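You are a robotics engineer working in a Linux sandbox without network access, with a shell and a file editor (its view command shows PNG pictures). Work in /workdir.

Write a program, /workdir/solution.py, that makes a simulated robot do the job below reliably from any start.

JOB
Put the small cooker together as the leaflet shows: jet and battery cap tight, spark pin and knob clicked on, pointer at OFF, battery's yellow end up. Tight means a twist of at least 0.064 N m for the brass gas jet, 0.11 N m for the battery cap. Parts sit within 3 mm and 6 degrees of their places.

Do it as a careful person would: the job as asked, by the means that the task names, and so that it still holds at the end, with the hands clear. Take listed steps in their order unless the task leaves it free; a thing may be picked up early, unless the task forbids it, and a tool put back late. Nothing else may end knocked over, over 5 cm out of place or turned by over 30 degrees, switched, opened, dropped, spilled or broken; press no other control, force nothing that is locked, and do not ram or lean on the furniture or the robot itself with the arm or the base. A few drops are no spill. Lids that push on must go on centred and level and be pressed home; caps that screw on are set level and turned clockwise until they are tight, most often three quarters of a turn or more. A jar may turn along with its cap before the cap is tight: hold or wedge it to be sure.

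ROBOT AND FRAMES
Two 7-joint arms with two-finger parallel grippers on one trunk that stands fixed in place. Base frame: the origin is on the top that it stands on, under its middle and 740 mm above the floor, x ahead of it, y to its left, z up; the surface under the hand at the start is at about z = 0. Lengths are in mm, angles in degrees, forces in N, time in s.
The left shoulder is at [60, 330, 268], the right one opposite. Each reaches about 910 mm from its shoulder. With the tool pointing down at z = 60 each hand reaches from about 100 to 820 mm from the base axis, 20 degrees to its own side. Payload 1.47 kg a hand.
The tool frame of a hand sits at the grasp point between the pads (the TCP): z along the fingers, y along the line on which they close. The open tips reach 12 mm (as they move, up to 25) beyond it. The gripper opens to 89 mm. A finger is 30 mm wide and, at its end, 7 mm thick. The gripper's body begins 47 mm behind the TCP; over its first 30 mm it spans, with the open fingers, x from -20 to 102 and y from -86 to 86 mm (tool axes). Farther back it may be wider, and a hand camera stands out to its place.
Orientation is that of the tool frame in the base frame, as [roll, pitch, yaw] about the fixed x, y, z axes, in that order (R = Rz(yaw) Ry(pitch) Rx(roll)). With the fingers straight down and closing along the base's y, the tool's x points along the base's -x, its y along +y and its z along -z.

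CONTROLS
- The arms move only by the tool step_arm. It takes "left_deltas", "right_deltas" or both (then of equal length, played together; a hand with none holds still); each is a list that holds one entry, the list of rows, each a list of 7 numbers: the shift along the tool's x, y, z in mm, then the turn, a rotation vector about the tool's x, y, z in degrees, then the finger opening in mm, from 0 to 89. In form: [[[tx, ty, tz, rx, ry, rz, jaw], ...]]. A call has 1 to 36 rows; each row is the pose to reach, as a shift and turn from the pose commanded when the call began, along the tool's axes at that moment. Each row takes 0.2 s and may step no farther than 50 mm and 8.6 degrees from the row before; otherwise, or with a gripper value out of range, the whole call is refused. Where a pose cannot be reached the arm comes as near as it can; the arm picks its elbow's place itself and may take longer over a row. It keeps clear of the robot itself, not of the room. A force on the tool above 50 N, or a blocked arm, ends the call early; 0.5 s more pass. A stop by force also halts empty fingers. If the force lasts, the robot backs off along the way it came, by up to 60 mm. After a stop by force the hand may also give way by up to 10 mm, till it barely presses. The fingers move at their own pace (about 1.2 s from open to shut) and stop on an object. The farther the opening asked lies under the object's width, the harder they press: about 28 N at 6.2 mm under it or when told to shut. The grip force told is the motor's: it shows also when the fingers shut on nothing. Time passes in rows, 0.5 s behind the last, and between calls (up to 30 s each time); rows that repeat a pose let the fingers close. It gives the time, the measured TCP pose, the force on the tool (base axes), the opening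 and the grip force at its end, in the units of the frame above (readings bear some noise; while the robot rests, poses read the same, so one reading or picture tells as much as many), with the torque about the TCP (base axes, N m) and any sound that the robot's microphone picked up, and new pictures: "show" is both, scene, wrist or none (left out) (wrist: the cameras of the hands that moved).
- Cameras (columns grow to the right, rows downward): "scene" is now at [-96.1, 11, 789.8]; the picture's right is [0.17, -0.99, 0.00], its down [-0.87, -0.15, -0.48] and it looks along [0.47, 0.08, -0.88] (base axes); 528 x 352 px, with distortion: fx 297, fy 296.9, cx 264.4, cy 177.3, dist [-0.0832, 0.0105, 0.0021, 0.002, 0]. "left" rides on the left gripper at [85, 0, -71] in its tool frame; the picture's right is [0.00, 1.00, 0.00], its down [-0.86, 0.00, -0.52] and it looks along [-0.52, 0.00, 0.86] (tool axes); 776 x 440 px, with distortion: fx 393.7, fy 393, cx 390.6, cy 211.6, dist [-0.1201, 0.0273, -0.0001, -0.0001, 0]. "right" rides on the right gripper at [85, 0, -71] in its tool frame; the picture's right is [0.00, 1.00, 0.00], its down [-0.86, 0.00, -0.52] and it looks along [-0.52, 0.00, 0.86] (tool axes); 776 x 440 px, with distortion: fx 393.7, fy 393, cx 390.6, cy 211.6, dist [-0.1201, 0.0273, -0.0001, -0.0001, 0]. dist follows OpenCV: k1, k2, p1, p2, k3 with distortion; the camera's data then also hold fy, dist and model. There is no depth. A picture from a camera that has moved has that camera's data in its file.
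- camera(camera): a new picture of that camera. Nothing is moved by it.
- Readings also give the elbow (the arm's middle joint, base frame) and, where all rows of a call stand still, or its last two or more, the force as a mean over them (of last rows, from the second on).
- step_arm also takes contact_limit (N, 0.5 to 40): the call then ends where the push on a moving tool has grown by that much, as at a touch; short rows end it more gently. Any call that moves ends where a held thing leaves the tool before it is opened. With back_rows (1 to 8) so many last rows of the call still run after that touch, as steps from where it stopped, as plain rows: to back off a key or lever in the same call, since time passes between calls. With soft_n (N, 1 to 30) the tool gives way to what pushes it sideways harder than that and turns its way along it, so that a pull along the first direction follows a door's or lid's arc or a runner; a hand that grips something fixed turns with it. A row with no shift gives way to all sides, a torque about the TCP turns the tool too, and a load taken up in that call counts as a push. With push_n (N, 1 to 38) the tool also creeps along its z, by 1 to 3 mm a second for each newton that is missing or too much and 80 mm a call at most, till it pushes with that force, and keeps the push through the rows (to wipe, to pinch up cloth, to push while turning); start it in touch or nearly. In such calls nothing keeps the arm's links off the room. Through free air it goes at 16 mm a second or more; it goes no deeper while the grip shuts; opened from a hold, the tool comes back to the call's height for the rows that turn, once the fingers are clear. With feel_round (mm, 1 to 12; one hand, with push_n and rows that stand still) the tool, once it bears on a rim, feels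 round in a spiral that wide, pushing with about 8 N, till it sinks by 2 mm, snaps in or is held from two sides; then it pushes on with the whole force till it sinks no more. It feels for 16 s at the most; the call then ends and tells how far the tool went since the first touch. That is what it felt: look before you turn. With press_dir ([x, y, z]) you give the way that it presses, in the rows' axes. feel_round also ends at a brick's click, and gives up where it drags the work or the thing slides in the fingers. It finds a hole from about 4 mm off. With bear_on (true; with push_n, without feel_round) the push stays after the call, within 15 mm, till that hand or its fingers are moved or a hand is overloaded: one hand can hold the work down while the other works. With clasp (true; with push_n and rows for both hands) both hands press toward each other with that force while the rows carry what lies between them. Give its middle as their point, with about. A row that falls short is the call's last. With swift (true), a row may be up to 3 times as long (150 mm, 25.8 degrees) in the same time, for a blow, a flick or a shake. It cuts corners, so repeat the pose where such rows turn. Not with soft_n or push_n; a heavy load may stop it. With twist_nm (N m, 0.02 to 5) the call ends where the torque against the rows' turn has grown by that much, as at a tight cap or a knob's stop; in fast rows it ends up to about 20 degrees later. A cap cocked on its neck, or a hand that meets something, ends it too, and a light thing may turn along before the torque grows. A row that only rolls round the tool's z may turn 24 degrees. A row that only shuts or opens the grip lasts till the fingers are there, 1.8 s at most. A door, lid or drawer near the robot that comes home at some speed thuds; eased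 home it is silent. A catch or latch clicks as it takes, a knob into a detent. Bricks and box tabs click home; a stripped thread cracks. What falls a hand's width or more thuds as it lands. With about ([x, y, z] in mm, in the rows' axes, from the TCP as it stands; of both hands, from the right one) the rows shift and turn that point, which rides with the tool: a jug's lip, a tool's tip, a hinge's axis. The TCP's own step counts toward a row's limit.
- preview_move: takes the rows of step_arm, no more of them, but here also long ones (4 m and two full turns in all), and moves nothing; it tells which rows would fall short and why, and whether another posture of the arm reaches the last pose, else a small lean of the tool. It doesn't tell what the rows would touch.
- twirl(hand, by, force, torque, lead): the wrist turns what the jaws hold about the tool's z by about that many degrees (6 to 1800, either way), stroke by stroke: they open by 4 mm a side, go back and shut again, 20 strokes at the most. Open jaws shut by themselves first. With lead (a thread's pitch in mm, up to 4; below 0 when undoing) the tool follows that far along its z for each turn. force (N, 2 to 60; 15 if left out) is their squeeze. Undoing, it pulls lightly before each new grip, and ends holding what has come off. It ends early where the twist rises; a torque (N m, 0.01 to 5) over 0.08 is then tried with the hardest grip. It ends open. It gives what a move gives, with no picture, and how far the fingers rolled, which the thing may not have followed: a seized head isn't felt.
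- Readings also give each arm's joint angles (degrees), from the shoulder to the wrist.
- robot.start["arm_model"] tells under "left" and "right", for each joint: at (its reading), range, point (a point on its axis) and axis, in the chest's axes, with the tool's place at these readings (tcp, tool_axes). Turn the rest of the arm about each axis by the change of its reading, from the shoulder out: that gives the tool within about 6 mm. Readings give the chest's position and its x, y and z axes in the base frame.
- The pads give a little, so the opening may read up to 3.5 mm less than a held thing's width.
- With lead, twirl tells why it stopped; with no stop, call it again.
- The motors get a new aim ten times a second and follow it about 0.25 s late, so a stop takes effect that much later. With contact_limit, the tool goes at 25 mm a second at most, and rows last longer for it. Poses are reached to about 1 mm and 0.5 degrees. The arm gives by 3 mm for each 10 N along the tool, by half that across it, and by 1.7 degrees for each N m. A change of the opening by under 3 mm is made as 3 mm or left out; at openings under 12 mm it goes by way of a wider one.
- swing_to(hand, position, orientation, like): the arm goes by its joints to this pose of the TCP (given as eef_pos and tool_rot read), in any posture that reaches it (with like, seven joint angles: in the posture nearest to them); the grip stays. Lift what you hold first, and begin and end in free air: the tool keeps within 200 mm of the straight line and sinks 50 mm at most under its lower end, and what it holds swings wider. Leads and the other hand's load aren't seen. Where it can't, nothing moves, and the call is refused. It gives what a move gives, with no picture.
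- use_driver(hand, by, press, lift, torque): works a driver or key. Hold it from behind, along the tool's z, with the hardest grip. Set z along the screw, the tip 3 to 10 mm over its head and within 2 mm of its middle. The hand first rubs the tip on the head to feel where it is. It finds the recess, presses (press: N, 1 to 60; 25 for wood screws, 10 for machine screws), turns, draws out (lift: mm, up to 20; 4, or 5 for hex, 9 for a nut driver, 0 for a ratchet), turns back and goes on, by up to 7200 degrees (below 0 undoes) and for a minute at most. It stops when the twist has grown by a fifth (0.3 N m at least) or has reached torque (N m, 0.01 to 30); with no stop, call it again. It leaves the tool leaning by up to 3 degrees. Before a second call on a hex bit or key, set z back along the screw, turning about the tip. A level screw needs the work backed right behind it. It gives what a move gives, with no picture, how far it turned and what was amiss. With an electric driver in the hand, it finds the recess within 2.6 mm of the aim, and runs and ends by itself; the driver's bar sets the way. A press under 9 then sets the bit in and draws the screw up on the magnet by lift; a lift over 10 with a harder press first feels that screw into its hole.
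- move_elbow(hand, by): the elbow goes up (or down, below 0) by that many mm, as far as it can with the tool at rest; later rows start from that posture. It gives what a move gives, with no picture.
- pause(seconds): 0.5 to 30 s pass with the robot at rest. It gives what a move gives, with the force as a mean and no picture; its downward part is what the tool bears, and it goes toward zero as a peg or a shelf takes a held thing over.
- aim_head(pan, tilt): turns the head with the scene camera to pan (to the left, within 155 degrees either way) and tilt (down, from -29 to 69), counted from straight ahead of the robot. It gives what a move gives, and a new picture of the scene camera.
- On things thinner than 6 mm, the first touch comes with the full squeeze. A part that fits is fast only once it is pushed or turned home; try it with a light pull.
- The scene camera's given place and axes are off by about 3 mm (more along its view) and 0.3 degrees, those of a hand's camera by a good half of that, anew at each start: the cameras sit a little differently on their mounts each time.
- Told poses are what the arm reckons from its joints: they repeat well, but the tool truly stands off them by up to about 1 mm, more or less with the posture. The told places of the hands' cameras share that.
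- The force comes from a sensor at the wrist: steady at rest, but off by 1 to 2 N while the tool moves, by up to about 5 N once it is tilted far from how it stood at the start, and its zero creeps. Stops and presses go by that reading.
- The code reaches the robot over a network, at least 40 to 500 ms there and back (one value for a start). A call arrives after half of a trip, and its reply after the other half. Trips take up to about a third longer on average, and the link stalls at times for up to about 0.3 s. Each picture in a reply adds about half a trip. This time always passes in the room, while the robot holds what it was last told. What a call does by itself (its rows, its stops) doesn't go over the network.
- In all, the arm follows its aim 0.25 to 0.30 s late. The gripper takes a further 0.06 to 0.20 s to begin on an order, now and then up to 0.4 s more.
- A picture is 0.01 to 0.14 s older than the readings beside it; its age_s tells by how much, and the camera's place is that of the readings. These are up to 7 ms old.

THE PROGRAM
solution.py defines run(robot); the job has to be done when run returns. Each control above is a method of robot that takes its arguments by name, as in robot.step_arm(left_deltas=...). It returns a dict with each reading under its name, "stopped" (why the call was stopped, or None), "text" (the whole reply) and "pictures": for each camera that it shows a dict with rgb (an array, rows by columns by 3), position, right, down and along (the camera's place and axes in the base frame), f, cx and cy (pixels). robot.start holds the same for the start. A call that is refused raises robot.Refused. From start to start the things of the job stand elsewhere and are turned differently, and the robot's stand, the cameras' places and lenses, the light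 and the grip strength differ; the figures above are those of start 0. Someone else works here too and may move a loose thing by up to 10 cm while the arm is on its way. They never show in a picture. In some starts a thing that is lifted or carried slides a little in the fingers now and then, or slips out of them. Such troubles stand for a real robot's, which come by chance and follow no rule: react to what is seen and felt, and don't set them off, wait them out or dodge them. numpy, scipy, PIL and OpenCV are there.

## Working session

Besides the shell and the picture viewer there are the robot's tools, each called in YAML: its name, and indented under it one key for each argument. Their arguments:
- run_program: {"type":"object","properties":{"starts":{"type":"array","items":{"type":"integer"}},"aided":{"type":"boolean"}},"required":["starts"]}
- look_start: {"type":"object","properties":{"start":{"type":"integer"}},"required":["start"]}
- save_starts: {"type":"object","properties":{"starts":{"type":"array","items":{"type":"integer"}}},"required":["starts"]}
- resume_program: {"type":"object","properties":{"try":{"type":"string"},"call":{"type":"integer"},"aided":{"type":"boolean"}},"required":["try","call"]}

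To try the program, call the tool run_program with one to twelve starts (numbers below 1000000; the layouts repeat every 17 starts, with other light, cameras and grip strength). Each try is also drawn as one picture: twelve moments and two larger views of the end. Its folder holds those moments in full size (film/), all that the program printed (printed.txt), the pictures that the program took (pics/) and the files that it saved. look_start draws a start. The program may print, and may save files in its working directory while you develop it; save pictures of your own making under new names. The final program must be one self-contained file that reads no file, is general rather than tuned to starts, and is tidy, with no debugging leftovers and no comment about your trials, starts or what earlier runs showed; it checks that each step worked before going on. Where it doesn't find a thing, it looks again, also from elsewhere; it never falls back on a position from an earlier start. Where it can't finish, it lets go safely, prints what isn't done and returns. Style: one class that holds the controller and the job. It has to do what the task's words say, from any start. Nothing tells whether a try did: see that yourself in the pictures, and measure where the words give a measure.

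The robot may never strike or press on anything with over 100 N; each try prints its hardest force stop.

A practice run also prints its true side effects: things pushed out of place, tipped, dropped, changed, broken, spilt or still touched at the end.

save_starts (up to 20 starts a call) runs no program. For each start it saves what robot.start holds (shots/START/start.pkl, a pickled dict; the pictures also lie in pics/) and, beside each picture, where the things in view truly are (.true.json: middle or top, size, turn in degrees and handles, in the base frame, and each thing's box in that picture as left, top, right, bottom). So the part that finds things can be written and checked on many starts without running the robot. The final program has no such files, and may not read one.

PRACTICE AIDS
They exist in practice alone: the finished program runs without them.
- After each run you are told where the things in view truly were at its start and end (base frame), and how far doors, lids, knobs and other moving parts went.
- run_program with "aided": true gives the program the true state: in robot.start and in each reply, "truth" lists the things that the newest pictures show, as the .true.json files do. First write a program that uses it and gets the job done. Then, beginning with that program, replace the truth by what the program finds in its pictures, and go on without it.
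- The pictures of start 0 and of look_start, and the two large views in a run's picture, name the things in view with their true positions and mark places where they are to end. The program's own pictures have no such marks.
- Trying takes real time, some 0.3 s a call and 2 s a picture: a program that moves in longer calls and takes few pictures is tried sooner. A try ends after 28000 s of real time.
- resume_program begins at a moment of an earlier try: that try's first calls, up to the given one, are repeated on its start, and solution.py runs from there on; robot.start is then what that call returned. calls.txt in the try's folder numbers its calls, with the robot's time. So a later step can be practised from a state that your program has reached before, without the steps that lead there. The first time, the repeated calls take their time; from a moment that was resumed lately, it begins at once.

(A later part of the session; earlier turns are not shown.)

```bash
cd /workdir/dev; cat p_see.py p_motion.py
```

```text
# ---------------------------------------------------------------- pictures

def make_view(picture, hand, tool, mount, width):
    """A hand camera's picture without lens distortion, with its edge directions and kinds of paint."""
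    f = picture['f']
    lens = np.array([[f, 0, picture['cx']], [0, picture.get('fy', f), picture['cy']], [0, 0, 1]])
    ideal = np.array([[f, 0, CANVAS[0] / 2], [0, f, CANVAS[1] / 2], [0, 0, 1]])
    bend = np.array(picture.get('dist', np.zeros(5)))
    source = cv2.initUndistortRectifyMap(lens, bend, None, ideal, CANVAS, cv2.CV_32FC2)[0]
    rgb = cv2.remap(picture['rgb'].astype(np.float32), source, None, cv2.INTER_CUBIC, borderMode=cv2.BORDER_REPLICATE)
    rgb = np.maximum(rgb, 0)
    inside = np.all((source > 3) & (source < np.array(picture['rgb'].shape[1::-1]) - 4), axis=-1)
    tone = cv2.GaussianBlur(np.sqrt(rgb + 25) * 16, (0, 0), 0.8)
    gx, gy = (cv2.Sobel(tone, cv2.CV_32F, *order, scale=0.125) for order in ((1, 0), (0, 1)))
    xx, xy, yy = ((a * b).sum(-1) for a, b in ((gx, gx), (gx, gy), (gy, gy)))
    faint = max(9.0, 6 * np.median((xx + yy)[inside]))
    edges = np.stack([xx - yy, 2 * xy], -1) * (inside / (xx + yy + faint))[..., None]
    view = SimpleNamespace(hand=hand, tool=tool, camera=tool @ mount, covers=[(jaws(width), tool)], focal=f,
                           tone=tone, edges=edges.astype(np.float32), inside=inside)
    covered = np.zeros(inside.shape, np.uint8)
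    for quad in project(view, carry(tool, view.covers[0][0].quads))[0]:
        cv2.fillConvexPoly(covered, quad.astype(np.int32), 1)
    view.free = inside & (cv2.dilate(covered, np.ones((13, 13), np.uint8)) == 0)
    view.paints = paints_of(cv2.GaussianBlur(rgb, (0, 0), 0.7), inside, inside & (covered > 0))
    return view


def told_camera(picture):
    axes = Rotation.from_matrix(np.array([picture[key] for key in ('right', 'down', 'along')]).T)
    return pose_of(picture['position'], axes.as_matrix())


def paints_of(rgb, inside, fingers):
    """The kind of paint at each pixel; the colour cast comes from pale areas, the black level from the fingers."""
    light = rgb.mean(-1) + 1
    pale = inside & (light >= np.median(light[inside])) & (np.ptp(rgb, axis=-1) < 0.3 * light)
    if pale.any():
        rgb = rgb / np.median(rgb[pale] / light[pale, None], axis=0)
    red, yellow = np.moveaxis(-np.diff(rgb, axis=-1), -1, 0) / (3 * light + 30)
    dark = light < 2.2 * np.median(light[fingers])
    kinds = [yellow < -0.07, yellow > np.maximum(0.09, red), red > 0.1, dark]
    return np.select(kinds, [BLUE, BRASS, RED, BLACK], GREY).astype(np.uint8)


def project(view, points):
    """Pixels of points, and the points in the camera's frame."""
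    c = (points - view.camera[:3, 3]) @ view.camera[:3, :3]
    return c[..., :2] * (view.focal / np.maximum(c[..., 2:], 1)) + np.array(CANVAS) / 2, c


def sample(image, pixels):
    """Picture values at a table of pixels."""
    return cv2.remap(image, pixels.astype(np.float32), None, cv2.INTER_LINEAR)


def lookup(image, pixels):
    """Picture values at the nearest pixels."""
    x, y = np.moveaxis(np.clip(pixels + 0.5, 0, np.array(CANVAS) - 1).astype(int), -1, 0)
    return image[y, x]


def hidden(eye, points, things):
    """Which points the placed shapes hide from an eye."""
    covered = np.zeros(len(points), bool)
    for s, T in things:
        rays, middle = (points - eye) @ T[:3, :3], (carry(T, s.middle) - eye) @ T[:3, :3]
        near = np.flatnonzero(~covered & (norm(np.cross(unit(rays), middle)) < s.radius))
        if len(near):
            corners = s.quads - s.middle + middle
            depth = np.sum(corners[:, 0] * s.normals, axis=1)
            corners, rays = corners[depth < 0], rays[near].astype(np.float32)
            fence = np.cross(corners, np.roll(corners, -1, 1))
            fence *= np.sign(np.sum(fence.sum(1) * corners[:, 0], axis=1))[:, None, None]
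            behind = rays @ s.normals[depth < 0].T.astype(np.float32) < depth[depth < 0] - 0.35
            for k in range(4):
                behind &= rays @ fence[:, k].T.astype(np.float32) >= 0
            covered[near] = behind.any(axis=1)
    return covered


def outline(view, s, T, others=(), most=500):
    """The edges of a placed shape that show in a view: points, the picture's directions across them, pixel lengths."""
    eye = view.camera[:3, 3]
    facing = np.einsum('nkj,nj->nk', s.sides, (eye - T[:3, 3]) @ T[:3, :3] - s.points) > 0
    index = np.flatnonzero((facing[:, 0] != facing[:, 1]) | s.crease & facing[:, 0])
    stride = max(1, len(index) / most)
    index = index[np.arange(0, len(index) - 0.5, stride).astype(int)]
    index = index[~hidden(eye, carry(T, s.points[index]), [(s, T), *others])]
    points = carry(T, s.points[index])
    along = project(view, points + 0.1 * s.tangents[index] @ T[:3, :3].T)[0] - project(view, points)[0]
    return points, along[:, ::-1] * [1, -1] / (norm(along)[:, None] + 1e-9), norm(along) * 10 * s.lengths[index] * stride, s.trust[index]


def doubled(across):
    """Directions as vectors of twice their angle, so that opposite ones agree."""
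    return np.stack([across[..., 0] ** 2 - across[..., 1] ** 2, 2 * across[..., 0] * across[..., 1]], -1)


def nearest_edges(view, pixels, across, reach):
    """Offsets from pixels to the edges that the picture shows beside them, and how sure each is."""
    steps = np.arange(-reach - 1, reach + 1.1, 0.5)
    line = pixels[:, None] + steps[:, None] * across[:, None]
    slope = norm(sample(view.tone, line + 0.5 * across[:, None]) - sample(view.tone, line - 0.5 * across[:, None]))
    clear = np.maximum(0, np.sum(sample(view.edges, line) * doubled(across)[:, None], axis=-1))[:, 1:-1]
    before, here, after = slope[:, :-2], slope[:, 1:-1], slope[:, 2:]
    worth = ((here >= before) & (here > after)) * clear * np.sqrt(here) * np.exp(-(steps[1:-1] / reach) ** 2 * 1.5)
    best = np.arange(len(pixels)), worth.argmax(axis=1)
    shift = 0.25 * (after - before)[best] / np.maximum((2 * here - before - after)[best], 1e-6)
    return steps[1:-1][best[1]] + np.clip(shift, -0.25, 0.25), clear[best] * (worth[best] > 0)


def matches(view, s, T, others, reach):
    """The outline's points in a view, each with its direction, length, offset to an edge and sureness."""
    points, across, length, trust = outline(view, s, T, [*view.covers, *others])
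    pixels = project(view, points)[0]
    keep = lookup(view.inside, pixels)
    found = nearest_edges(view, pixels[keep], across[keep], reach) if keep.any() else (length[keep], length[keep])
    return points[keep], across[keep], (length * trust)[keep], *found


def nudge(shift):
    """The placement for a small shift and rotation vector."""
    return pose_of(shift[:3], Rotation.from_rotvec(shift[3:]).as_matrix())


def fit(s, T, views, loose, others=(), reaches=(6, 4, 2.5, 1.5, 1.5), frame=np.eye(3), mount=(1e-3, 1e-3)):
    """Draws a placed shape onto the edges of views; loose and mount are the expected errors in mm and degrees.

    Gives the placement and the correction of the cameras' mount that goes with it."""
    spread = np.r_[loose[:3], np.radians(loose[3:]), [mount[0]] * 3, [np.radians(mount[1])] * 3, [0.25] * 3 * len(views)]
    x = np.zeros(len(spread))

    def placed():
        return pose_of(T[:3, 3], frame) @ nudge(x[:6]) @ pose_of(np.zeros(3), frame.T @ T[:3, :3])

    for reach in reaches:
        rows, offsets, weights, P = [], [], [], placed()
        for k, view in enumerate(views):
            view = SimpleNamespace(**vars(view))
            view.camera = pose_of(-x[12 + 3 * k:15 + 3 * k]) @ view.camera @ nudge(x[6:12])
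            points, across, length, offset, sure = matches(view, s, P, others, reach)
            c = project(view, points)[1]
            near = np.c_[across, -np.sum(across * c[:, :2], axis=1) / c[:, 2]] * view.focal / c[:, 2:]
            far = near @ view.camera[:3, :3].T
            row = np.zeros((len(c), len(x)))
            row[:, :12] = np.c_[far @ frame, np.cross(points - P[:3, 3], far) @ frame, -near, np.cross(near, c)]
            row[:, 12 + 3 * k:15 + 3 * k] = far
            rows.append(row)
            offsets.append(offset)
            weights.append(sure ** 2 * np.minimum(length, 8) / 12)
        rows, offsets, weights, step = np.vstack(rows), np.concatenate(offsets), np.concatenate(weights), 0 * x
        for scale in np.array([1.0, 0.6, 0.4, 0.3, 0.3]) * reach:
            w = weights / (scale ** 2 + (offsets - rows @ step) ** 2)
            step = np.linalg.solve(rows.T * w @ rows + np.diag(spread ** -2), rows.T @ (w * offsets) - x / spread ** 2)
        x += step
    return placed(), nudge(x[6:12])


def agreement(s, T, views, others=()):
    """The share of a placed shape's outline that lies on edges, and how many pixels of it show."""
    good = shown = 0
    for view in views:
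        _, _, length, offset, sure = matches(view, s, T, others, 2)
        good, shown = good + length @ (sure * (np.abs(offset) < 1.5)), shown + length.sum()
    return good / (shown + 10), shown


def skin(view, s, T, others=(), most=150):
    """Points spread over the faces of a placed shape that show in a view, and their paints."""
    eye, count = view.camera[:3, 3], np.arange(most) + 0.5
    facing = np.sum(unit((eye - T[:3, 3]) @ T[:3, :3] - s.quads[:, 0]) * s.normals, axis=1)
    share = np.cumsum(s.areas * np.maximum(0, facing - 0.15))
    index = np.searchsorted(share, count / most * share[-1])
    u, v = 0.2 + 0.6 * (count * [[0.755], [0.570]] % 1)
    points = carry(T, np.einsum('kn,nkj->nj', [(1 - u) * (1 - v), u * (1 - v), u * v, (1 - u) * v], s.quads[index]))
    keep = (s.paints[index] != MIRROR) & ~hidden(eye, points, [(s, T), *others])
    return points[keep], s.paints[index][keep]


def rating(s, T, views, others=()):
    """How well views bear out a placed shape, by its edges and by each of its paints: from 0 to 1."""
    right, count = np.zeros(5), np.zeros(5)
    for view in views:
        points, paints = skin(view, s, T, [*view.covers, *others])
        pixels = project(view, points)[0]
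        free = lookup(view.free, pixels)
        right += np.bincount(paints, free & (lookup(view.paints, pixels) == paints), 5)
        count += np.bincount(paints, free, 5)
    weight = np.minimum(count / 5, 1)
    painted = (weight @ (right / np.maximum(count, 1)) + 0.01) / (weight.sum() + 0.01)
    return agreement(s, T, views, others)[0] * np.sqrt(painted)


def glance(view, image, points, shifts):
    """Picture values at points, for each of many shifts of them."""
    c, moved = project(view, points)[1].astype(np.float32), (shifts @ view.camera[:3, :3]).astype(np.float32)
    x, y, z = (moved[:, k, None] + c[:, k] for k in range(3))
    z = np.maximum(z, 1) / np.float32(view.focal)
    return cv2.remap(image, x / z + CANVAS[0] // 2, y / z + CANVAS[1] // 2, cv2.INTER_NEAREST)


def scan(s, views, spots, placings, step):
    """Rough scores of a shape, for each placing shifted to each spot of a grid with that step."""
    on_edge, length_seen, painted, skin_seen = np.zeros((4, len(placings), len(spots)))
    tiles = np.round(spots / max(110, 2 * s.radius) * [1, 1, 4]) @ [1, 100, 10000]
    for view in views:
        pixels, c = project(view, spots)
        seen = np.all(np.abs(pixels / CANVAS - 0.5) < 0.55, axis=1) & (c[:, 2] > 40)
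        if not seen.any():
            continue
        blur = 0.4 * step * view.focal / np.median(c[seen, 2])
        edges = np.dstack([cv2.GaussianBlur(view.edges * view.free[..., None], (0, 0), blur), view.free])
        paints = (view.paints + 1) * view.free
        for tile in np.unique(tiles[seen]):
            index = np.flatnonzero(seen & (tiles == tile))
            middle = spots[index].mean(0)
            for k, placing in enumerate(placings):
                T = pose_of(middle) @ placing
                points, across, length, _ = outline(view, s, T, most=70)
                found = glance(view, edges, points, spots[index] - middle)
                on_edge[k, index] += np.tensordot(found[..., :2], doubled(across) * length[:, None])
                length_seen[k, index] += found[..., 2] @ length
                points, wanted = skin(view, s, T, most=24)
                if len(points):
                    found = glance(view, paints, points, spots[index] - middle)
                    painted[k, index] += np.sum(found == wanted + 1, axis=1)
                    skin_seen[k, index] += np.sum(found > 0, axis=1)
    return on_edge / (length_seen + 0.2 * length_seen.max() + 1) * (0.2 + painted / (skin_seen + 1))


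def grid(low, high, step):
    """Points that cover a rectangle of the table."""
    x, y = np.meshgrid(*(np.arange(a, b + step / 2, step) for a, b in zip(low[:2], high[:2])))
    return np.stack([x, y, 0 * x], -1).reshape(-1, 3).astype(float)


NEARBY = grid((-7.5, -7.5), (7.5, 7.5), 1.5)


def peaks(scores, spots, count, apart):
    """The best placing and spot of a scan, then the next best ones that lie apart."""
    best = scores.max(0)
    for _ in range(count):
        k = best.argmax()
        if best[k] <= 0:
            return
        yield scores[:, k].argmax(), spots[k]
        best = np.where(norm(spots - spots[k]) < apart, 0, best)


def search(s, views, spots, step, others=(), count=3):
    """Likely placements of a standing shape among the spots of a grid, each with its rating, the best first."""
    rough, found = [spun(yaw) for yaw in s.core.yaws], []
    for k, spot in peaks(scan(s.core, views, spots, rough, step), spots, count, 4 * step):
        closer = [rough[k] @ spun(yaw) for yaw in (np.arange(-3, 4) * 15 * step / s.radius if s.core.period else [0])]
        around = spot + grid((-step, -step), (step, step), step / 3)
        for k, spot in peaks(scan(s.core, views, around, closer, step / 3), around, 1, step):
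            T = pose_of(spot) @ closer[k]
            if s.core is not s:
                T = T @ spun(s.yaws[scan(s, views, spot[None], [spun(yaw) for yaw in s.yaws], s.step).argmax()])
            found.append(level_or_leaning(s, refine(s, T, views, others, step / 2 if s.core is s else s.step), views, others))
    return sorted(found, key=lambda f: -f[0])


def level_or_leaning(s, T, views, others):
    """A level placement with its rating, or one that leans on a thing beside it where that suits the views clearly better."""
    rate = rating(s, T, views, others)
    gaps = [norm((carry(P, each.points) - T[:3, 3])[:, :2]).min() for each, P in others]
    if 15 < s.radius < 100 and rate > 0.15 and min(gaps, default=np.inf) < s.radius:
        leaning = refine(s, T, views, others, 3, rise=4, tilt=8)
        better = rating(s, leaning, views, others)
        if tilt_of(leaning) > 1.5 and better > rate + 0.06:
            return better, leaning
    return rate, T


def refine(s, T, views, others, off, rise=1.0, tilt=0.01):
    """Fits a shape that may be off by so many mm sideways and upwards, and by so many degrees of tilt."""
    reach = off * max(view.focal / norm(view.camera[:3, 3] - carry(T, s.middle)) for view in views)
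    loose = [off, off, rise, tilt, tilt, np.degrees(off / s.radius) if s.period else 0.01]
    return fit(s, T, views, loose, others, np.maximum(1.5, reach * np.array([1.3, 0.8, 0.5, 0.25, 0])))[0]


def in_fingers(s, held, view):
    """The placement of a shape that was gripped so in the tool frame, unless a view shows clearly that it has slid."""
    tool, view = view.tool, SimpleNamespace(**vars(view) | {'inside': view.free})
    pivot = pose_of([held[0, 3], 0, 15])
    placings = [pose_of([0, 0, 0], tool[:3, :3]) @ pivot @ pose_of([0, 0, 0], turn(1, lean)) @ inv(pivot) @ held for lean in range(-18, 19, 3)]
    spots = carry(tool, grid((-1, -3), (1, 12), 1)[:, [0, 2, 1]])
    kept = fit(s, tool @ held, [view], [0.4, 0.2, 0.05, 0.01, 0.01, 0.01], frame=tool[:3, :3], reaches=(2.5, 1.5))[0]
    slid = [kept] + [pose_of(spot) @ placings[k] for k, spot in peaks(scan(s, [view], spots, placings, 1), spots, 3, 3)]
    guesses = [kept] + [fit(s, T, [view], [0.4, 0.2, 0.8, 0.5, 1.5, 0.5], frame=tool[:3, :3], reaches=(5, 3, 2, 1.5))[0] for T in slid]
    share, shown = np.array([agreement(s, T, [view]) for T in guesses]).T
    aside = np.array([abs((inv(tool) @ T @ inv(held) @ pivot - pivot)[0, 3]) for T in guesses])
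    scores = share * np.minimum(1, shown / shown[0]) - 0.04 * aside
    return guesses[np.argmax(scores + 0.15 * (np.arange(len(guesses)) == 0))]


def wipe(views, s, T):
    """Takes the edges of a placed shape out of views, so that nothing else is found on them."""
    for view in views:
        spared = np.ones(view.inside.shape, np.uint8)
        pixels, c = project(view, outline(view, s, T, most=1500)[0])
        for (x, y), depth in zip(np.clip(pixels, -99, 9999).astype(int), c[:, 2]):
            cv2.circle(spared, (x, y), int(2 + 2.2 * view.focal / max(depth, 100)), 0, -1)
        view.edges = view.edges * spared[..., None]


def table_end(views, ys):
    """The first of these y at which a long edge runs along the table, or at which the views end."""
    line = np.stack(np.broadcast_arrays(np.arange(60.0, 460, 5), ys[:, None], 0), -1)
    good = seen = 0
    for view in views:
        pixels = project(view, line)[0]
        across = unit(project(view, line + [1, 0, 0])[0] - pixels)[..., ::-1] * [1, -1]
        free = lookup(view.free, pixels)
        good = good + np.sum(sample(view.edges, pixels) * doubled(across) * free[..., None], axis=(1, 2))
        seen = seen + free.sum(1)
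    return ys[np.argmax(np.r_[((good > 0.3 * seen) | (seen < 20))[:-1], True])]


class Cooker:
    """The controller of both arms, and the job."""

    def __init__(self, robot):
        self.robot, self.state = robot, robot.start
        self.arms = {hand: arm_model(robot.start, hand) for hand in HANDS}
        self.aim = {hand: self.pose(hand) for hand in HANDS}
        self.jaw = dict.fromkeys(HANDS, OPEN)
        self.mounts = {hand: inv(self.pose(hand)) @ told_camera(robot.start['pictures'][hand]) for hand in HANDS}
        # Until the table has been seen, a wall is taken to stand close on the right and the leaflet close ahead.
        self.wall, self.left_end, self.front = min(-480, self.pose('right')[1, 3] - 90), 800, 480
        # The parts that are in count to the body's shape; done holds their poses in its frame.
        self.shapes, self.places, self.done, self.hints = dict(SHAPES), {}, {}, {name: [] for name in SHAPES}
        self.fixtures, self.barred, self.handled, self.held_width = [], [], set(), OPEN

    # ------------------------------------------------------------ readings and plain moves

    def call(self, control, **arguments):
        """Runs a control and keeps its readings; tells whether it ran to its end."""
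        self.state = getattr(self.robot, control)(**arguments)
        return not self.state['stopped']

    def pose(self, hand):
        axes = Rotation.from_euler('xyz', self.state[hand + '_tool_rot'], degrees=True)
        return pose_of(self.state[hand + '_eef_pos'], axes.as_matrix())

    def joints(self, hand):
        return np.array(self.state[hand + '_joint angles'], float)

    def support(self, hand):
        """The upward force on a tool."""
        return (self.state.get(hand + '_mean force') or self.state[hand + '_force'])[2]

    def twist(self, hand):
        """The torque on a tool against a clockwise turn."""
        return self.state[hand + '_ft_torque'][2]

    def move(self, hand, goal=None, jaw=None, step=30.0, spin=8.0, rest=0, **options):
        """A straight move of the tool; tells whether it ran to its end."""
        goal = self.aim[hand] if goal is None else goal
        if jaw is not None:
            self.jaw[hand] = float(np.clip(jaw, 0, OPEN))
        way = inv(self.aim[hand]) @ goal
        way = np.r_[way[:3, 3], Rotation.from_matrix(way[:3, :3]).as_rotvec(degrees=True)]
        count = int(np.clip(np.ceil(max(norm(way[:3]) / step, norm(way[3:]) / spin)), 1, 36 - rest))
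        rows = [[*map(float, way * min(k / count, 1)), self.jaw[hand]] for k in range(1, count + rest + 1)]
        whole = self.call('step_arm', **{hand + '_deltas': [rows]}, **options)
        whole = whole and 'push_n' not in options
        if whole and norm((self.pose(hand) - goal)[:3, 3]) > 12:
            self.barred.append((hand, goal, abs(self.joints(hand)[4]) > 90))
            whole = False
        self.aim[hand] = goal if whole else self.pose(hand)
        return whole

    def lift(self, hand, by, **options):
        return self.move(hand, raised(self.aim[hand], by), **options)

    def settle(self, hand, goal, **options):
        """Moves to a pose and takes out what the arm misses it by, if that is more than its joints stick."""
        whole = self.move(hand, goal, rest=1, **options)
        miss = (goal - self.pose(hand))[:3, 3]
        if whole and (norm(miss[:2]) > 0.9 or abs(miss[2]) > 1.2):
            self.aim[hand] = pose_of(-0.8 * miss) @ goal
            whole = self.move(hand, goal, rest=1)
        return whole

    def ease(self, hand, zero):
        """Rises until the tool barely presses; zero is its force in free air."""
        for _ in range(5):
            if self.support(hand) < zero + 1.5:
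                break
            self.lift(hand, min(6, (self.support(hand) - zero) / 2.8), step=3, rest=2)
        self.aim[hand] = self.pose(hand)

    def push(self, hand, force, zero, rows=5):
        """Presses along the tool, then eases off."""
        self.move(hand, rest=rows, push_n=force)
        self.ease(hand, zero)

    # ------------------------------------------------------------ postures and travel

    def clearance(self, hand, q):
        """How far postures keep from the table, the side wall, the leaflet, and the arms' columns and shoulders."""
        arm = self.arms[hand]
        p, R, elbow, wrist = forward(arm, q)
        hull, size = p[..., None, :] + np.einsum('...ij,kj->...ki', R, HAND_HULL[:, :3]), HAND_HULL[:, 3]

        def room(points):
            x, y, z = np.moveaxis(points, -1, 0)
            return np.min([z, y - self.wall, np.maximum(self.front + 0.3 * z - x, z - 290)], axis=0)

        gaps = [room(hull), norm(hull - arm.shoulder) - SHOULDER_RADIUS]
        gaps += [norm((hull - each.shoulder)[..., :2]) - COLUMN_RADIUS for each in self.arms.values()]
        for side in (90, -90):
            housing = arm.shoulder + 50 * heading(q[..., 0] * arm.sign[0] + side)
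            gaps.append(norm(hull - housing[..., None, :]) - 68)
        return np.min([(np.min(gaps, axis=0) - size).min(-1), elbow[..., 1] - 105 - self.wall, room(wrist - [0, 0, 40]) - 70,
                       norm((p - arm.shoulder * [1, -1, 1])[..., :2]) - OTHER_ARM_RADIUS], axis=0)

    def strain(self, hand, q):
        """Cost of postures: an upright elbow, an unflipped wrist, its own side and room at the joints are best."""
        arm = self.arms[hand]
        p, R, elbow, _ = forward(arm, q)
        out, lean = unit((p - arm.shoulder)[..., :2]), elbow - arm.shoulder
        sideways = np.abs(lean[..., 0] * out[..., 1] - lean[..., 1] * out[..., 0])
        room = np.minimum(q - arm.limits[:, 0], arm.limits[:, 1] - q)
        across = -p[..., 1] * np.sign(arm.shoulder[1])
        gap, flipped = self.clearance(hand, q), np.abs(q[..., 4]) > 90
        unfit = gap < 0
        for _, tool, flip in (bar for bar in self.barred if bar[0] == hand):
            unfit |= (norm((p - tool[:3, 3])[..., :2]) < 25) & (np.sum(R * tool[:3, :3], axis=(-2, -1)) > 2.97) & (flipped == flip)
        return (sideways + 90 * flipped + 5 * np.maximum(0, 450 - elbow[..., 2]) + 2 * np.maximum(0, np.abs(q[..., 2]) - 80)
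                + np.maximum(0, JOINT_ROOM - room) @ JOINT_WEIGHT + np.maximum(0, across - 50) + 3 * np.maximum(0, across - 220)
                + 0.7 * np.maximum(0, 32 - gap) ** 2 + UNFIT * unfit)

    def bar(self, hand, q):
        """Keeps an arm from trying again for a posture that it could not get to."""
        self.barred.append((hand, pose_of(*forward(self.arms[hand], q)[:2]), abs(q[4]) > 90))

    def stance(self, hand, poses, coming=None):
        """Cost and first posture of the best way through poses that lie close together."""
        total, first = 0, None
        for tool in reversed(poses):
            q = postures(self.arms[hand], tool)
            if not len(q):
                return np.inf, None
            cost = self.strain(hand, q)
            cost = np.where(cost < UNFIT, cost / len(poses), cost)
            q, cost = q[np.argsort(cost)[:70]], np.sort(cost)[:70]
            if first is not None:
                jump = np.maximum(0, np.abs(q[:, None] - first[None]) - [45, 45, 45, 45, 15, 45, 12])
                cost = cost + np.min(total + 5 * jump.sum(-1), axis=1)
            total, first = cost, q
        if coming is not None:
            total = total + change(coming, first)
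        return total.min(), first[total.argmin()]

    def stations(self, hand):
        """Postures in free air ahead of an arm, through which it changes over its wrist."""
        arm, found = self.arms[hand], []
        for radius, height, flip in ((300, 240, 0), (210, 210, 1), (210, 210, -1)):
            p = at_height(arm.shoulder + radius * heading(10 * arm.sign[0]), height)
            q = postures(arm, pose_of(p, upright(90)))
            q = q[np.round(q[:, 4] / 180) == flip]
            found.append(q[self.strain(hand, q).argmin()])
        return found

    def leg_cost(self, hand, a, b):
        """Cost of a straight way in joint space; infinite where it is far from clear."""
        q = np.linspace(a, b, 15)
        p, R, _, _ = forward(self.arms[hand], q)
        low = (p[:, None] + np.einsum('nij,kj->nki', R, HAND_HULL[:, :3]))[..., 2] - HAND_HULL[:, 3]
        low = np.minimum(low.min(axis=1), p[:, 2] - 25)
        gap = self.clearance(hand, q)
        tight, sag = min(gap[0], gap[-1], 10) - gap.min(), min(low[0], low[-1], 170) - low.min()
        flips = np.round(a[4] / 180) != np.round(b[4] / 180)
        if tight > 25 or flips and (sag > 12 or p[:, 0].max() > 560 or np.ptp(p[:, 1]) > 220):
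            return np.inf
        return np.abs(b - a).max() + 40 + 25 * max(0, tight) + 2 * max(0, sag)

    def hop(self, hand, a, b, depth=0):
        """Swings along a straight way in joint space, in pieces that keep close to their chords and do not sag."""
        arm, q = self.arms[hand], np.linspace(a, b, 21)
        p, R, _, _ = forward(arm, q)
        tilt, middle = np.degrees(np.arccos(np.clip(-R[:, 2, 2], -1, 1))), q[10]
        sag = min(p[0, 2], p[-1, 2], 220) - p[:, 2]
        if depth > 4:
            return False
        if tilt.max() > max(tilt[0], tilt[-1]) + 15:
            middle = q[tilt.argmax()]
        elif sag.max() > 10:
            k = sag.argmax()
            higher = np.vstack([postures(arm, pose_of(p[k] + [0, 0, sag[k] + 10], R[k])), q[k] + 1000])
            middle = higher[np.abs(higher - q[k]).max(1).argmin()]
            if np.abs(middle - q[k]).max() > 40:
                return False
        elif norm(p - np.linspace(p[0], p[-1], 21)).max() < 150:
            try:
                angles = Rotation.from_matrix(R[-1]).as_euler('xyz', degrees=True)
                whole = self.call('swing_to', hand=hand, position=p[-1].tolist(), orientation=angles.tolist(), like=b.tolist())
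                self.aim[hand] = pose_of(p[-1], R[-1]) if whole else self.pose(hand)
                return whole
            except self.robot.Refused:
                if np.abs(b - a).max() < 20:
                    return False
        return self.hop(hand, a, middle, depth + 1) and self.hop(hand, middle, b, depth + 1)

    def travel(self, hand, goal):
        """Takes an arm to a posture, directly or by way of its stations."""
        stations = self.stations(hand)
        for least in range(2):
            here, routes = self.joints(hand), []
            if np.abs(goal - here).max() < 1:
                return True
            for count in range(least, 3):
                for via in permutations(stations, count):
                    route = [here, *(q.copy() for q in via), goal]
                    for k in range(1, count + 1):
                        route[k][6] = np.interp(k, [0, count + 1], [here[6], goal[6]])
                    routes.append((sum(self.leg_cost(hand, a, b) for a, b in zip(route, route[1:])), route))
            cost, route = min(routes, key=lambda r: r[0])
            if np.isinf(cost):
                return False
            if all(self.hop(hand, a, b) for a, b in zip(route, route[1:])):
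                return True
            if self.state['stopped']:
                return False
        return False

    def go(self, hand, ways):
        """Takes an arm to the cheapest that it can of some (cost, posture) pairs."""
        tried = len(self.barred)
        for cost, q in sorted(ways, key=lambda way: way[0]):
            if cost < UNFIT and self.strain(hand, q) < UNFIT and len(self.barred) < tried + 4:
                if self.travel(hand, q):
                    return True
                if self.state['stopped']:
                    break
                self.bar(hand, q)
        return False

    def visit(self, hand, poses):
        """Takes a hand to the handiest of some poses in free air."""
        return self.go(hand, [self.stance(hand, [tool], self.joints(hand)) for tool in poses])

    def park(self, hand, clear_of=0):
        """Raises a hand on its own side, away from the y at which the other one works."""
        side = np.sign(self.arms[hand].shoulder[1])
        y = max(self.wall + 105, side * max(380, np.max(side * np.array(clear_of)) + 300))
        here = self.pose(hand)[:3, 3]
        if here[2] < 250 or side * (y - here[1]) > 30:
            self.visit(hand, [pose_of([x, y, 300], upright(yaw)) for x in (300, 360) for yaw in range(0, 360, 45)])

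    def make_room(self, hand, ys):
        self.park(HANDS[1 - HANDS.index(hand)], ys)
```

```bash
cd /workdir/dev; sed -n 1,290p p_job.py
```

```text
    # ------------------------------------------------------------ finding things

    def look(self, hand):
        picture = self.robot.camera(camera=hand)['pictures'][hand]
        return make_view(picture, hand, self.pose(hand), self.mounts[hand], self.state[hand + '_width'])

    def look_from(self, hand, tools):
        """The view from the handiest of some poses, in a list that is empty if the hand gets to none."""
        self.make_room(hand, [tool[1, 3] for tool in tools])
        if not self.visit(hand, tools):
            return []
        self.move(hand, jaw=OPEN, rest=1)
        return [self.look(hand)]

    def look_down(self, viewpoints):
        """Views straight down from the points that a camera gets to."""
        views = []
        for x, y, z in viewpoints:
            hand, y = HANDS[int(y < 0)], max(y, self.wall + 100)
            tools = [pose_of([x, y, z], turn(2, yaw) @ DOWNWARD) @ inv(self.mounts[hand]) for yaw in (0, 25, -25, 90, -90, 180)]
            views += self.look_from(hand, tools[:3]) or self.look_from(hand, tools[3:])
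        return views

    def look_at(self, spot):
        """Close views of a spot from two sides, a quarter turn apart."""
        hand, views = HANDS[int(spot[1] < 0)], []
        for yaws in ((45, 225), (135, 315)):
            tools = [pose_of(at_height(spot - back * heading(yaw), 180), upright(yaw)) for back in (35, 100) for yaw in yaws]
            views += self.look_from(hand, tools[:2]) or self.look_from(hand, tools[2:])
        return views

    def around(self, *names):
        """The placed shapes of all things but these."""
        return [(self.shapes[name], T) for name, T in self.places.items() if name not in names] + self.fixtures

    def spots(self, name, about):
        """The spots at which a thing may stand, on the table, in a tray or on the deck: all, or those about a point."""
        low, high = (-30, self.wall), (self.front - 25, self.left_end)
        if about is not None:
            low, high = np.maximum(low, about[:2] - 130), np.minimum(high, about[:2] + 130)
        spots = grid(low, high, self.shapes[name].core.step)
        for foot, radius in [(np.array([-20, 0, 0]), 55)] + [(arm.shoulder, 92) for arm in self.arms.values()]:
            spots = spots[norm((spots - foot)[:, :2]) > radius]
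        return self.on_floor(name, spots)

    def on_floor(self, name, spots):
        """Spots at the heights of what a thing stands on there."""
        spots = spots * [1, 1, 0]
        for under, middle, half, height in FLOORS if name in STEPS else ():
            if under in self.places:
                spots[np.all(np.abs(carry(inv(self.places[under]), spots)[:, :2] - middle) < half, axis=1), 2] = height
        return spots

    def grounded(self, name):
        """A thing's place, set onto the floor if it stands level and about that high; and how sure its height is."""
        T = self.places[name]
        gap = self.on_floor(name, T[None, :3, 3])[0, 2] - T[2, 3]
        return (raised(T, gap), 0.2) if tilt_of(T) < 1 and abs(gap) < 3 or name == 'body' else (T, 0.7)

    def believable(self, name, rate, T, views):
        """Whether a rating is good enough, and no thing that looks alike suits the place better."""
        lead = rate - LEAST_RATING[name]
        rivals = [rival for kin in LOOKALIKES if name in kin for rival in kin if rival != name and rival not in self.done]
        return lead > 0 and not any(
            other - LEAST_RATING[rival] > lead for rival in rivals
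            for other, _ in search(SHAPES[rival], views, T[:3, 3] + NEARBY, 1.5, self.around(name, rival), 1))

    def note(self, name, T):
        self.places[name], self.hints[name] = T, [(0.35, T[:3, 3])]

    def recognise(self, names, views, about=None):
        """Searches views for things, of which those that a hand has been at may have fallen over.

        A doubtful find of a part is only kept as a hint, unless the views were taken to settle that very one."""
        views = [SimpleNamespace(**vars(view)) for view in views]
        for s, T in self.around():
            wipe(views, s, T)
        for name in [name for name in names if name not in self.places and views]:
            forms = [SHAPES[name], *FALLEN[name]] if name in FALLEN.keys() & self.handled else [self.shapes[name]]
            spots = self.spots(name, about)
            found = [(rate - 0.06 * (s is not forms[0]), s, T) for s in forms if len(spots)
                     for rate, T in search(s, views, spots, s.core.step, self.around())]
            for rate, s, T in sorted(found, key=lambda f: -f[0]):
                aimed = about is not None and len(views) > 1 and norm((T[:3, 3] - about)[:2]) < 30
                if (aimed or rate > SURE_RATING or name not in STEPS) and self.believable(name, rate, T, views):
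                    self.shapes[name] = s
                    self.note(name, T)
                    wipe(views, s, T)
                    break
                if rate > 0.2:
                    self.hints[name].append((rate, T[:3, 3]))

    def seek(self, name):
        """Looks for a thing: closely at the spots that hint at it, then again all over the table, then from closer by."""
        closer = [point for point in CLOSE_LOOKS if self.wall - 60 < point[1] < self.left_end]
        for viewpoints in [[], SURVEY] + [closer[k:k + 4] for k in range(0, len(closer), 4)]:
            self.recognise([each for each in SHAPES if each not in self.done], self.look_down(viewpoints))
            for _ in range(3):
                if name not in self.places and self.hints[name]:
                    _, spot = max(self.hints[name], key=lambda hint: hint[0])
                    self.recognise([name], self.look_at(spot), spot)
                    self.hints[name] = [hint for hint in self.hints[name] if name in self.places or norm((hint[1] - spot)[:2]) > 30]
            if name in self.places:
                return
        raise RuntimeError('the %s is not to be found' % name)

    def follow(self, name, views):
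        """Fits a thing anew to close views; tells whether it is still about where it was, else searches them for it."""
        s, others, (was, rise) = self.shapes[name], self.around(name), self.grounded(name)
        T = refine(s, was, views, others, 2.5, rise)
        found = [(rating(s, T, views, others) + 0.05, T)]
        if name != 'body':
            found += search(s, views, was[:3, 3] + NEARBY, 1.5, others, 1)
        rate, T = max(found, key=lambda f: f[0])
        if self.believable(name, rate, T, views):
            self.note(name, T)
            return True
        del self.places[name]
        self.recognise([name], views[-1:], was[:3, 3])
        return False

    def calibrate(self, hand):
        """Finds how a camera sits on its hand, from views of the well all around."""
        for _ in range(3):
            self.seek('body')
            s, body, views = SHAPES['body'], self.grounded('body')[0], []
            self.make_room(hand, body[1, 3])
            for height, rolls in ((150, (-135, -45, 45, 135)), (260, (120, 0, -120))):
                above = [pose_of(at_height(body[:3, 3], height), upright(yaw)) for yaw in range(0, 360, 45)]
                _, q = min((self.stance(hand, [tool]) for tool in above), key=lambda way: way[0])
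                for roll in rolls if q is not None else ():
                    if self.clearance(hand, np.r_[q[:6], roll]) > 0 and self.travel(hand, np.r_[q[:6], roll]):
                        self.move(hand, jaw=OPEN, rest=1)
                        views.append(self.look(hand))
            if len(views) > 3:
                body, shift = fit(s, body, views, [5, 5, 0.2, 0.2, 0.2, 2], reaches=(12, 8, 6, 4, 2.5, 1.5, 1.5), mount=(2.5, 0.25))
                for view in views:
                    view.camera = view.camera @ shift
                if rating(s, body, views) > 0.5:
                    self.mounts[hand] = self.mounts[hand] @ shift
                    self.note('body', pose_of(at_height(body[:3, 3], 0), turn(2, bearing(body[:, 0]))))
                    return
            del self.places['body']
        raise RuntimeError('the %s camera gives no steady view of the body' % hand)

    def survey(self):
        """Calibrates the cameras and finds the things, the ends of the table and the room ahead."""
        views = self.look_down(SURVEY)
        self.recognise(['body'], views)
        for hand in reversed(HANDS):
            self.calibrate(hand)
        for view in views:
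            view.camera = view.tool @ self.mounts[view.hand]
        self.recognise(TRAYS, views)
        x, y, _ = np.vstack([carry(T, s.points) for s, T in self.around()]).T
        if all(tray in self.places for tray in TRAYS):
            self.front = x.max() + 20
            self.wall = table_end(views, np.arange(min(y.min() - 30, -420), -1000, -2))
            self.left_end = table_end(views, np.arange(max(y.max() + 30, 450), 1000, 2))
        self.recognise(list(SHAPES), views)
        for name in STEPS:
            self.seek(name)
        self.fixtures = [(s, self.grounded(name)[0]) for name, s in HOLDERS.items()]

    # ------------------------------------------------------------ planning a step

    def seat(self, name):
        return self.places['body'] @ STEPS[name].seat

    def lies(self, name):
        return self.shapes[name] is not SHAPES[name]

    def width(self, name, hold):
        """How wide a part is between fingers that hold it so: across it or, if it lies, from end to end."""
        return SHAPES[name].height if self.lies(name) and abs(hold[1, 0]) > 0.7 else STEPS[name].width

    def crowding(self, name, tool, hold, margin):
        """Cost of how near the hand comes to other things at a pose."""
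        width, cost = self.width(name, hold), 0
        for s, T in self.around(name):
            if norm((carry(T, s.middle) - tool[:3, 3] + 140 * tool[:3, 2])[:2]) < s.radius + 150:
                gap = hand_gap(tool, width, width + STEPS[name].play, carry(T, s.points))
                cost += 8 * max(0, 6 - gap) ** 2 + UNFIT * (gap < margin)
        return cost

    def ways(self, hand, name, places, hold, margin=-0.5, coming=None):
        """(cost, posture above) pairs with which a hand comes down on places of a part that it holds so."""
        found = []
        for tool in places @ inv(hold):
            cost = self.crowding(name, tool, hold, margin)
            if cost < UNFIT:
                strain, q = self.stance(hand, [above(tool, hold), tool], coming)
                if strain < UNFIT:
                    found.append((cost + strain, q))
        return found

    def plan(self, name, holds, goals, margin):
        """The hand, hold and ways down that suit best both for taking a part and for putting it to one of some goals."""
        best = UNFIT, None
        for extra, hold in holds:
            for hand in HANDS if extra < best[0] else ():
                takes = self.ways(hand, name, turns(self.places[name], self.shapes[name].period), hold, margin)
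                puts = self.ways(hand, name, goals, hold) if takes else []
                if puts:
                    costs, ends = (np.array(column) for column in zip(*puts))
                    takes = [(cost + extra + np.min(costs + change(q, ends)) + change(self.joints(hand), q) / 3, q) for cost, q in takes]
                    best = min(best, (min(cost for cost, _ in takes), (hand, hold, takes)), key=lambda b: b[0])
        return best[1]

    def next_move(self, name, margin):
        """A plan that takes a part to its seat or else stands it up or moves it aside, and the places in the latter cases."""
        s, step = self.shapes[name], STEPS[name]
        if self.lies(name):
            edge = self.places['body'] @ DECK_EDGE @ inv(s.part)
            plan, aside, holds = self.plan(name, s.holds, edge, margin), edge, s.holds + s.other_holds
        else:
            plan, aside, holds = self.plan(name, step.holds, turns(self.seat(name), step.period), margin), None, step.holds
        if plan is None:
            aside = turns(self.free_place(name), 0)
            plan = self.plan(name, holds, aside, margin)
        return plan, aside

    def free_place(self, name):
        """A place with room around it and handy for both hands: on a tray or, for a part that cannot roll, the deck."""
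        spots = self.on_floor(name, grid((240, -300), (420, 300), 20))
        spots = spots[(spots[:, 2] > 0) & (spots[:, 2] < DECK + 1 - 2 * self.lies(name))]
        points = np.vstack([carry(T, s.points) for s, T in self.around(name)])
        room = np.array([norm((points[points[:, 2] > spot[2] - 8] - spot)[:, :2]).min() for spot in spots])
        return pose_of(spots[np.argmax(np.minimum(room - SHAPES[name].radius, 35) - 0.05 * np.abs(spots[:, 1]))])

    def nearest_tool(self, hand, places, hold):
        """The hand's pose for that one of a part's places which it is above."""
        return min(places @ inv(hold), key=lambda tool: np.abs((above(tool, hold) - self.aim[hand]) * [60, 60, 60, 1]).sum())

    # ------------------------------------------------------------ taking a part

    def holds(self, hand):
        return abs(self.state[hand + '_width'] - self.held_width) < 3

    def withdraw(self, hand, jaw=None):
        """Opens the fingers and rises to a height at which the hand can travel."""
        if jaw is not None:
            self.move(hand, jaw=jaw, rest=1)
        tool = self.aim[hand] = self.pose(hand)
        if tool[2, 3] < 175:
            self.move(hand, drawn_back(tool, 20), step=10)
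            self.move(hand, drawn_back(tool, max(40, 190 - tool[2, 3])), rest=1)

    def grip(self, hand, name, hold, margin):
        """Comes down on a part from above it, looking on the way, and grips it; gives its pose in the tool frame."""
        s, views, self.held_width = self.shapes[name], [], self.width(name, hold)
        opening = self.held_width + STEPS[name].play
        self.move(hand, jaw=max(opening, 50), rest=1)
        for stage in range(3):
            views.append(self.look(hand))
            if not self.follow(name, views):
                return None
            tool = self.nearest_tool(hand, turns(self.places[name], s.period), hold)
            if self.crowding(name, tool, hold, margin - 0.7) >= UNFIT:
                return None
            if stage == 0:
                clear = max(62, self.places[name][2, 3] + s.height + 12) - (tool[2, 3] - tip_reach(self.held_width))
                arrived = self.settle(hand, tool @ pose_of([0, 0, -clear]), jaw=opening)
            elif stage == 1:
                across = tool @ pose_of([0, 0, -clear])
                arrived = norm((across - self.aim[hand])[:3, 3]) < 2 or self.move(hand, across)
                arrived = arrived and self.settle(hand, tool, step=5, contact_limit=6)
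            else:
                arrived = norm((tool - self.pose(hand))[:2, 3]) < 1.2 or self.settle(hand, tool, step=2, contact_limit=6)
            if not arrived:
                return None
        x, _, z = (inv(self.pose(hand)) @ tool)[:3, 3]
        self.move(hand, jaw=0, rest=2)
        return pose_of([x, 0, z]) @ hold if self.holds(hand) else None

    def shove(self, name):
        """Draws a flat part out of a corner with the shut finger tips, or rolls a fallen one out."""
        s, T, lies = self.shapes[name], self.places[name], self.lies(name)
        if not lies and s.height > s.radius / 2:
            return
        hand = HANDS[int(T[1, 3] < 0)]
        points = np.vstack([carry(P, each.points) for each, P in self.around(name)])
        yaws = bearing(T[:, 0]) + np.array([90, -90]) if lies else range(0, 360, 15)
        yaw = max(yaws, key=lambda yaw: norm((points - T[:3, 3] - 25 * heading(yaw))[:, :2]).min())
        top = T[:3, 3] + 0.55 * (not lies) * s.radius * heading(yaw) + [0, 0, s.height + tip_reach(0)]
        tools = [pose_of(top, upright(yaw + roll)) for roll in (90, -90, 45, -45, 135, -135)]
        self.make_room(hand, T[1, 3])
        if self.go(hand, [self.stance(hand, [raised(tool, 130), tool], self.joints(hand)) for tool in tools]):
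            tool = pose_of(top, self.aim[hand][:3, :3])
```

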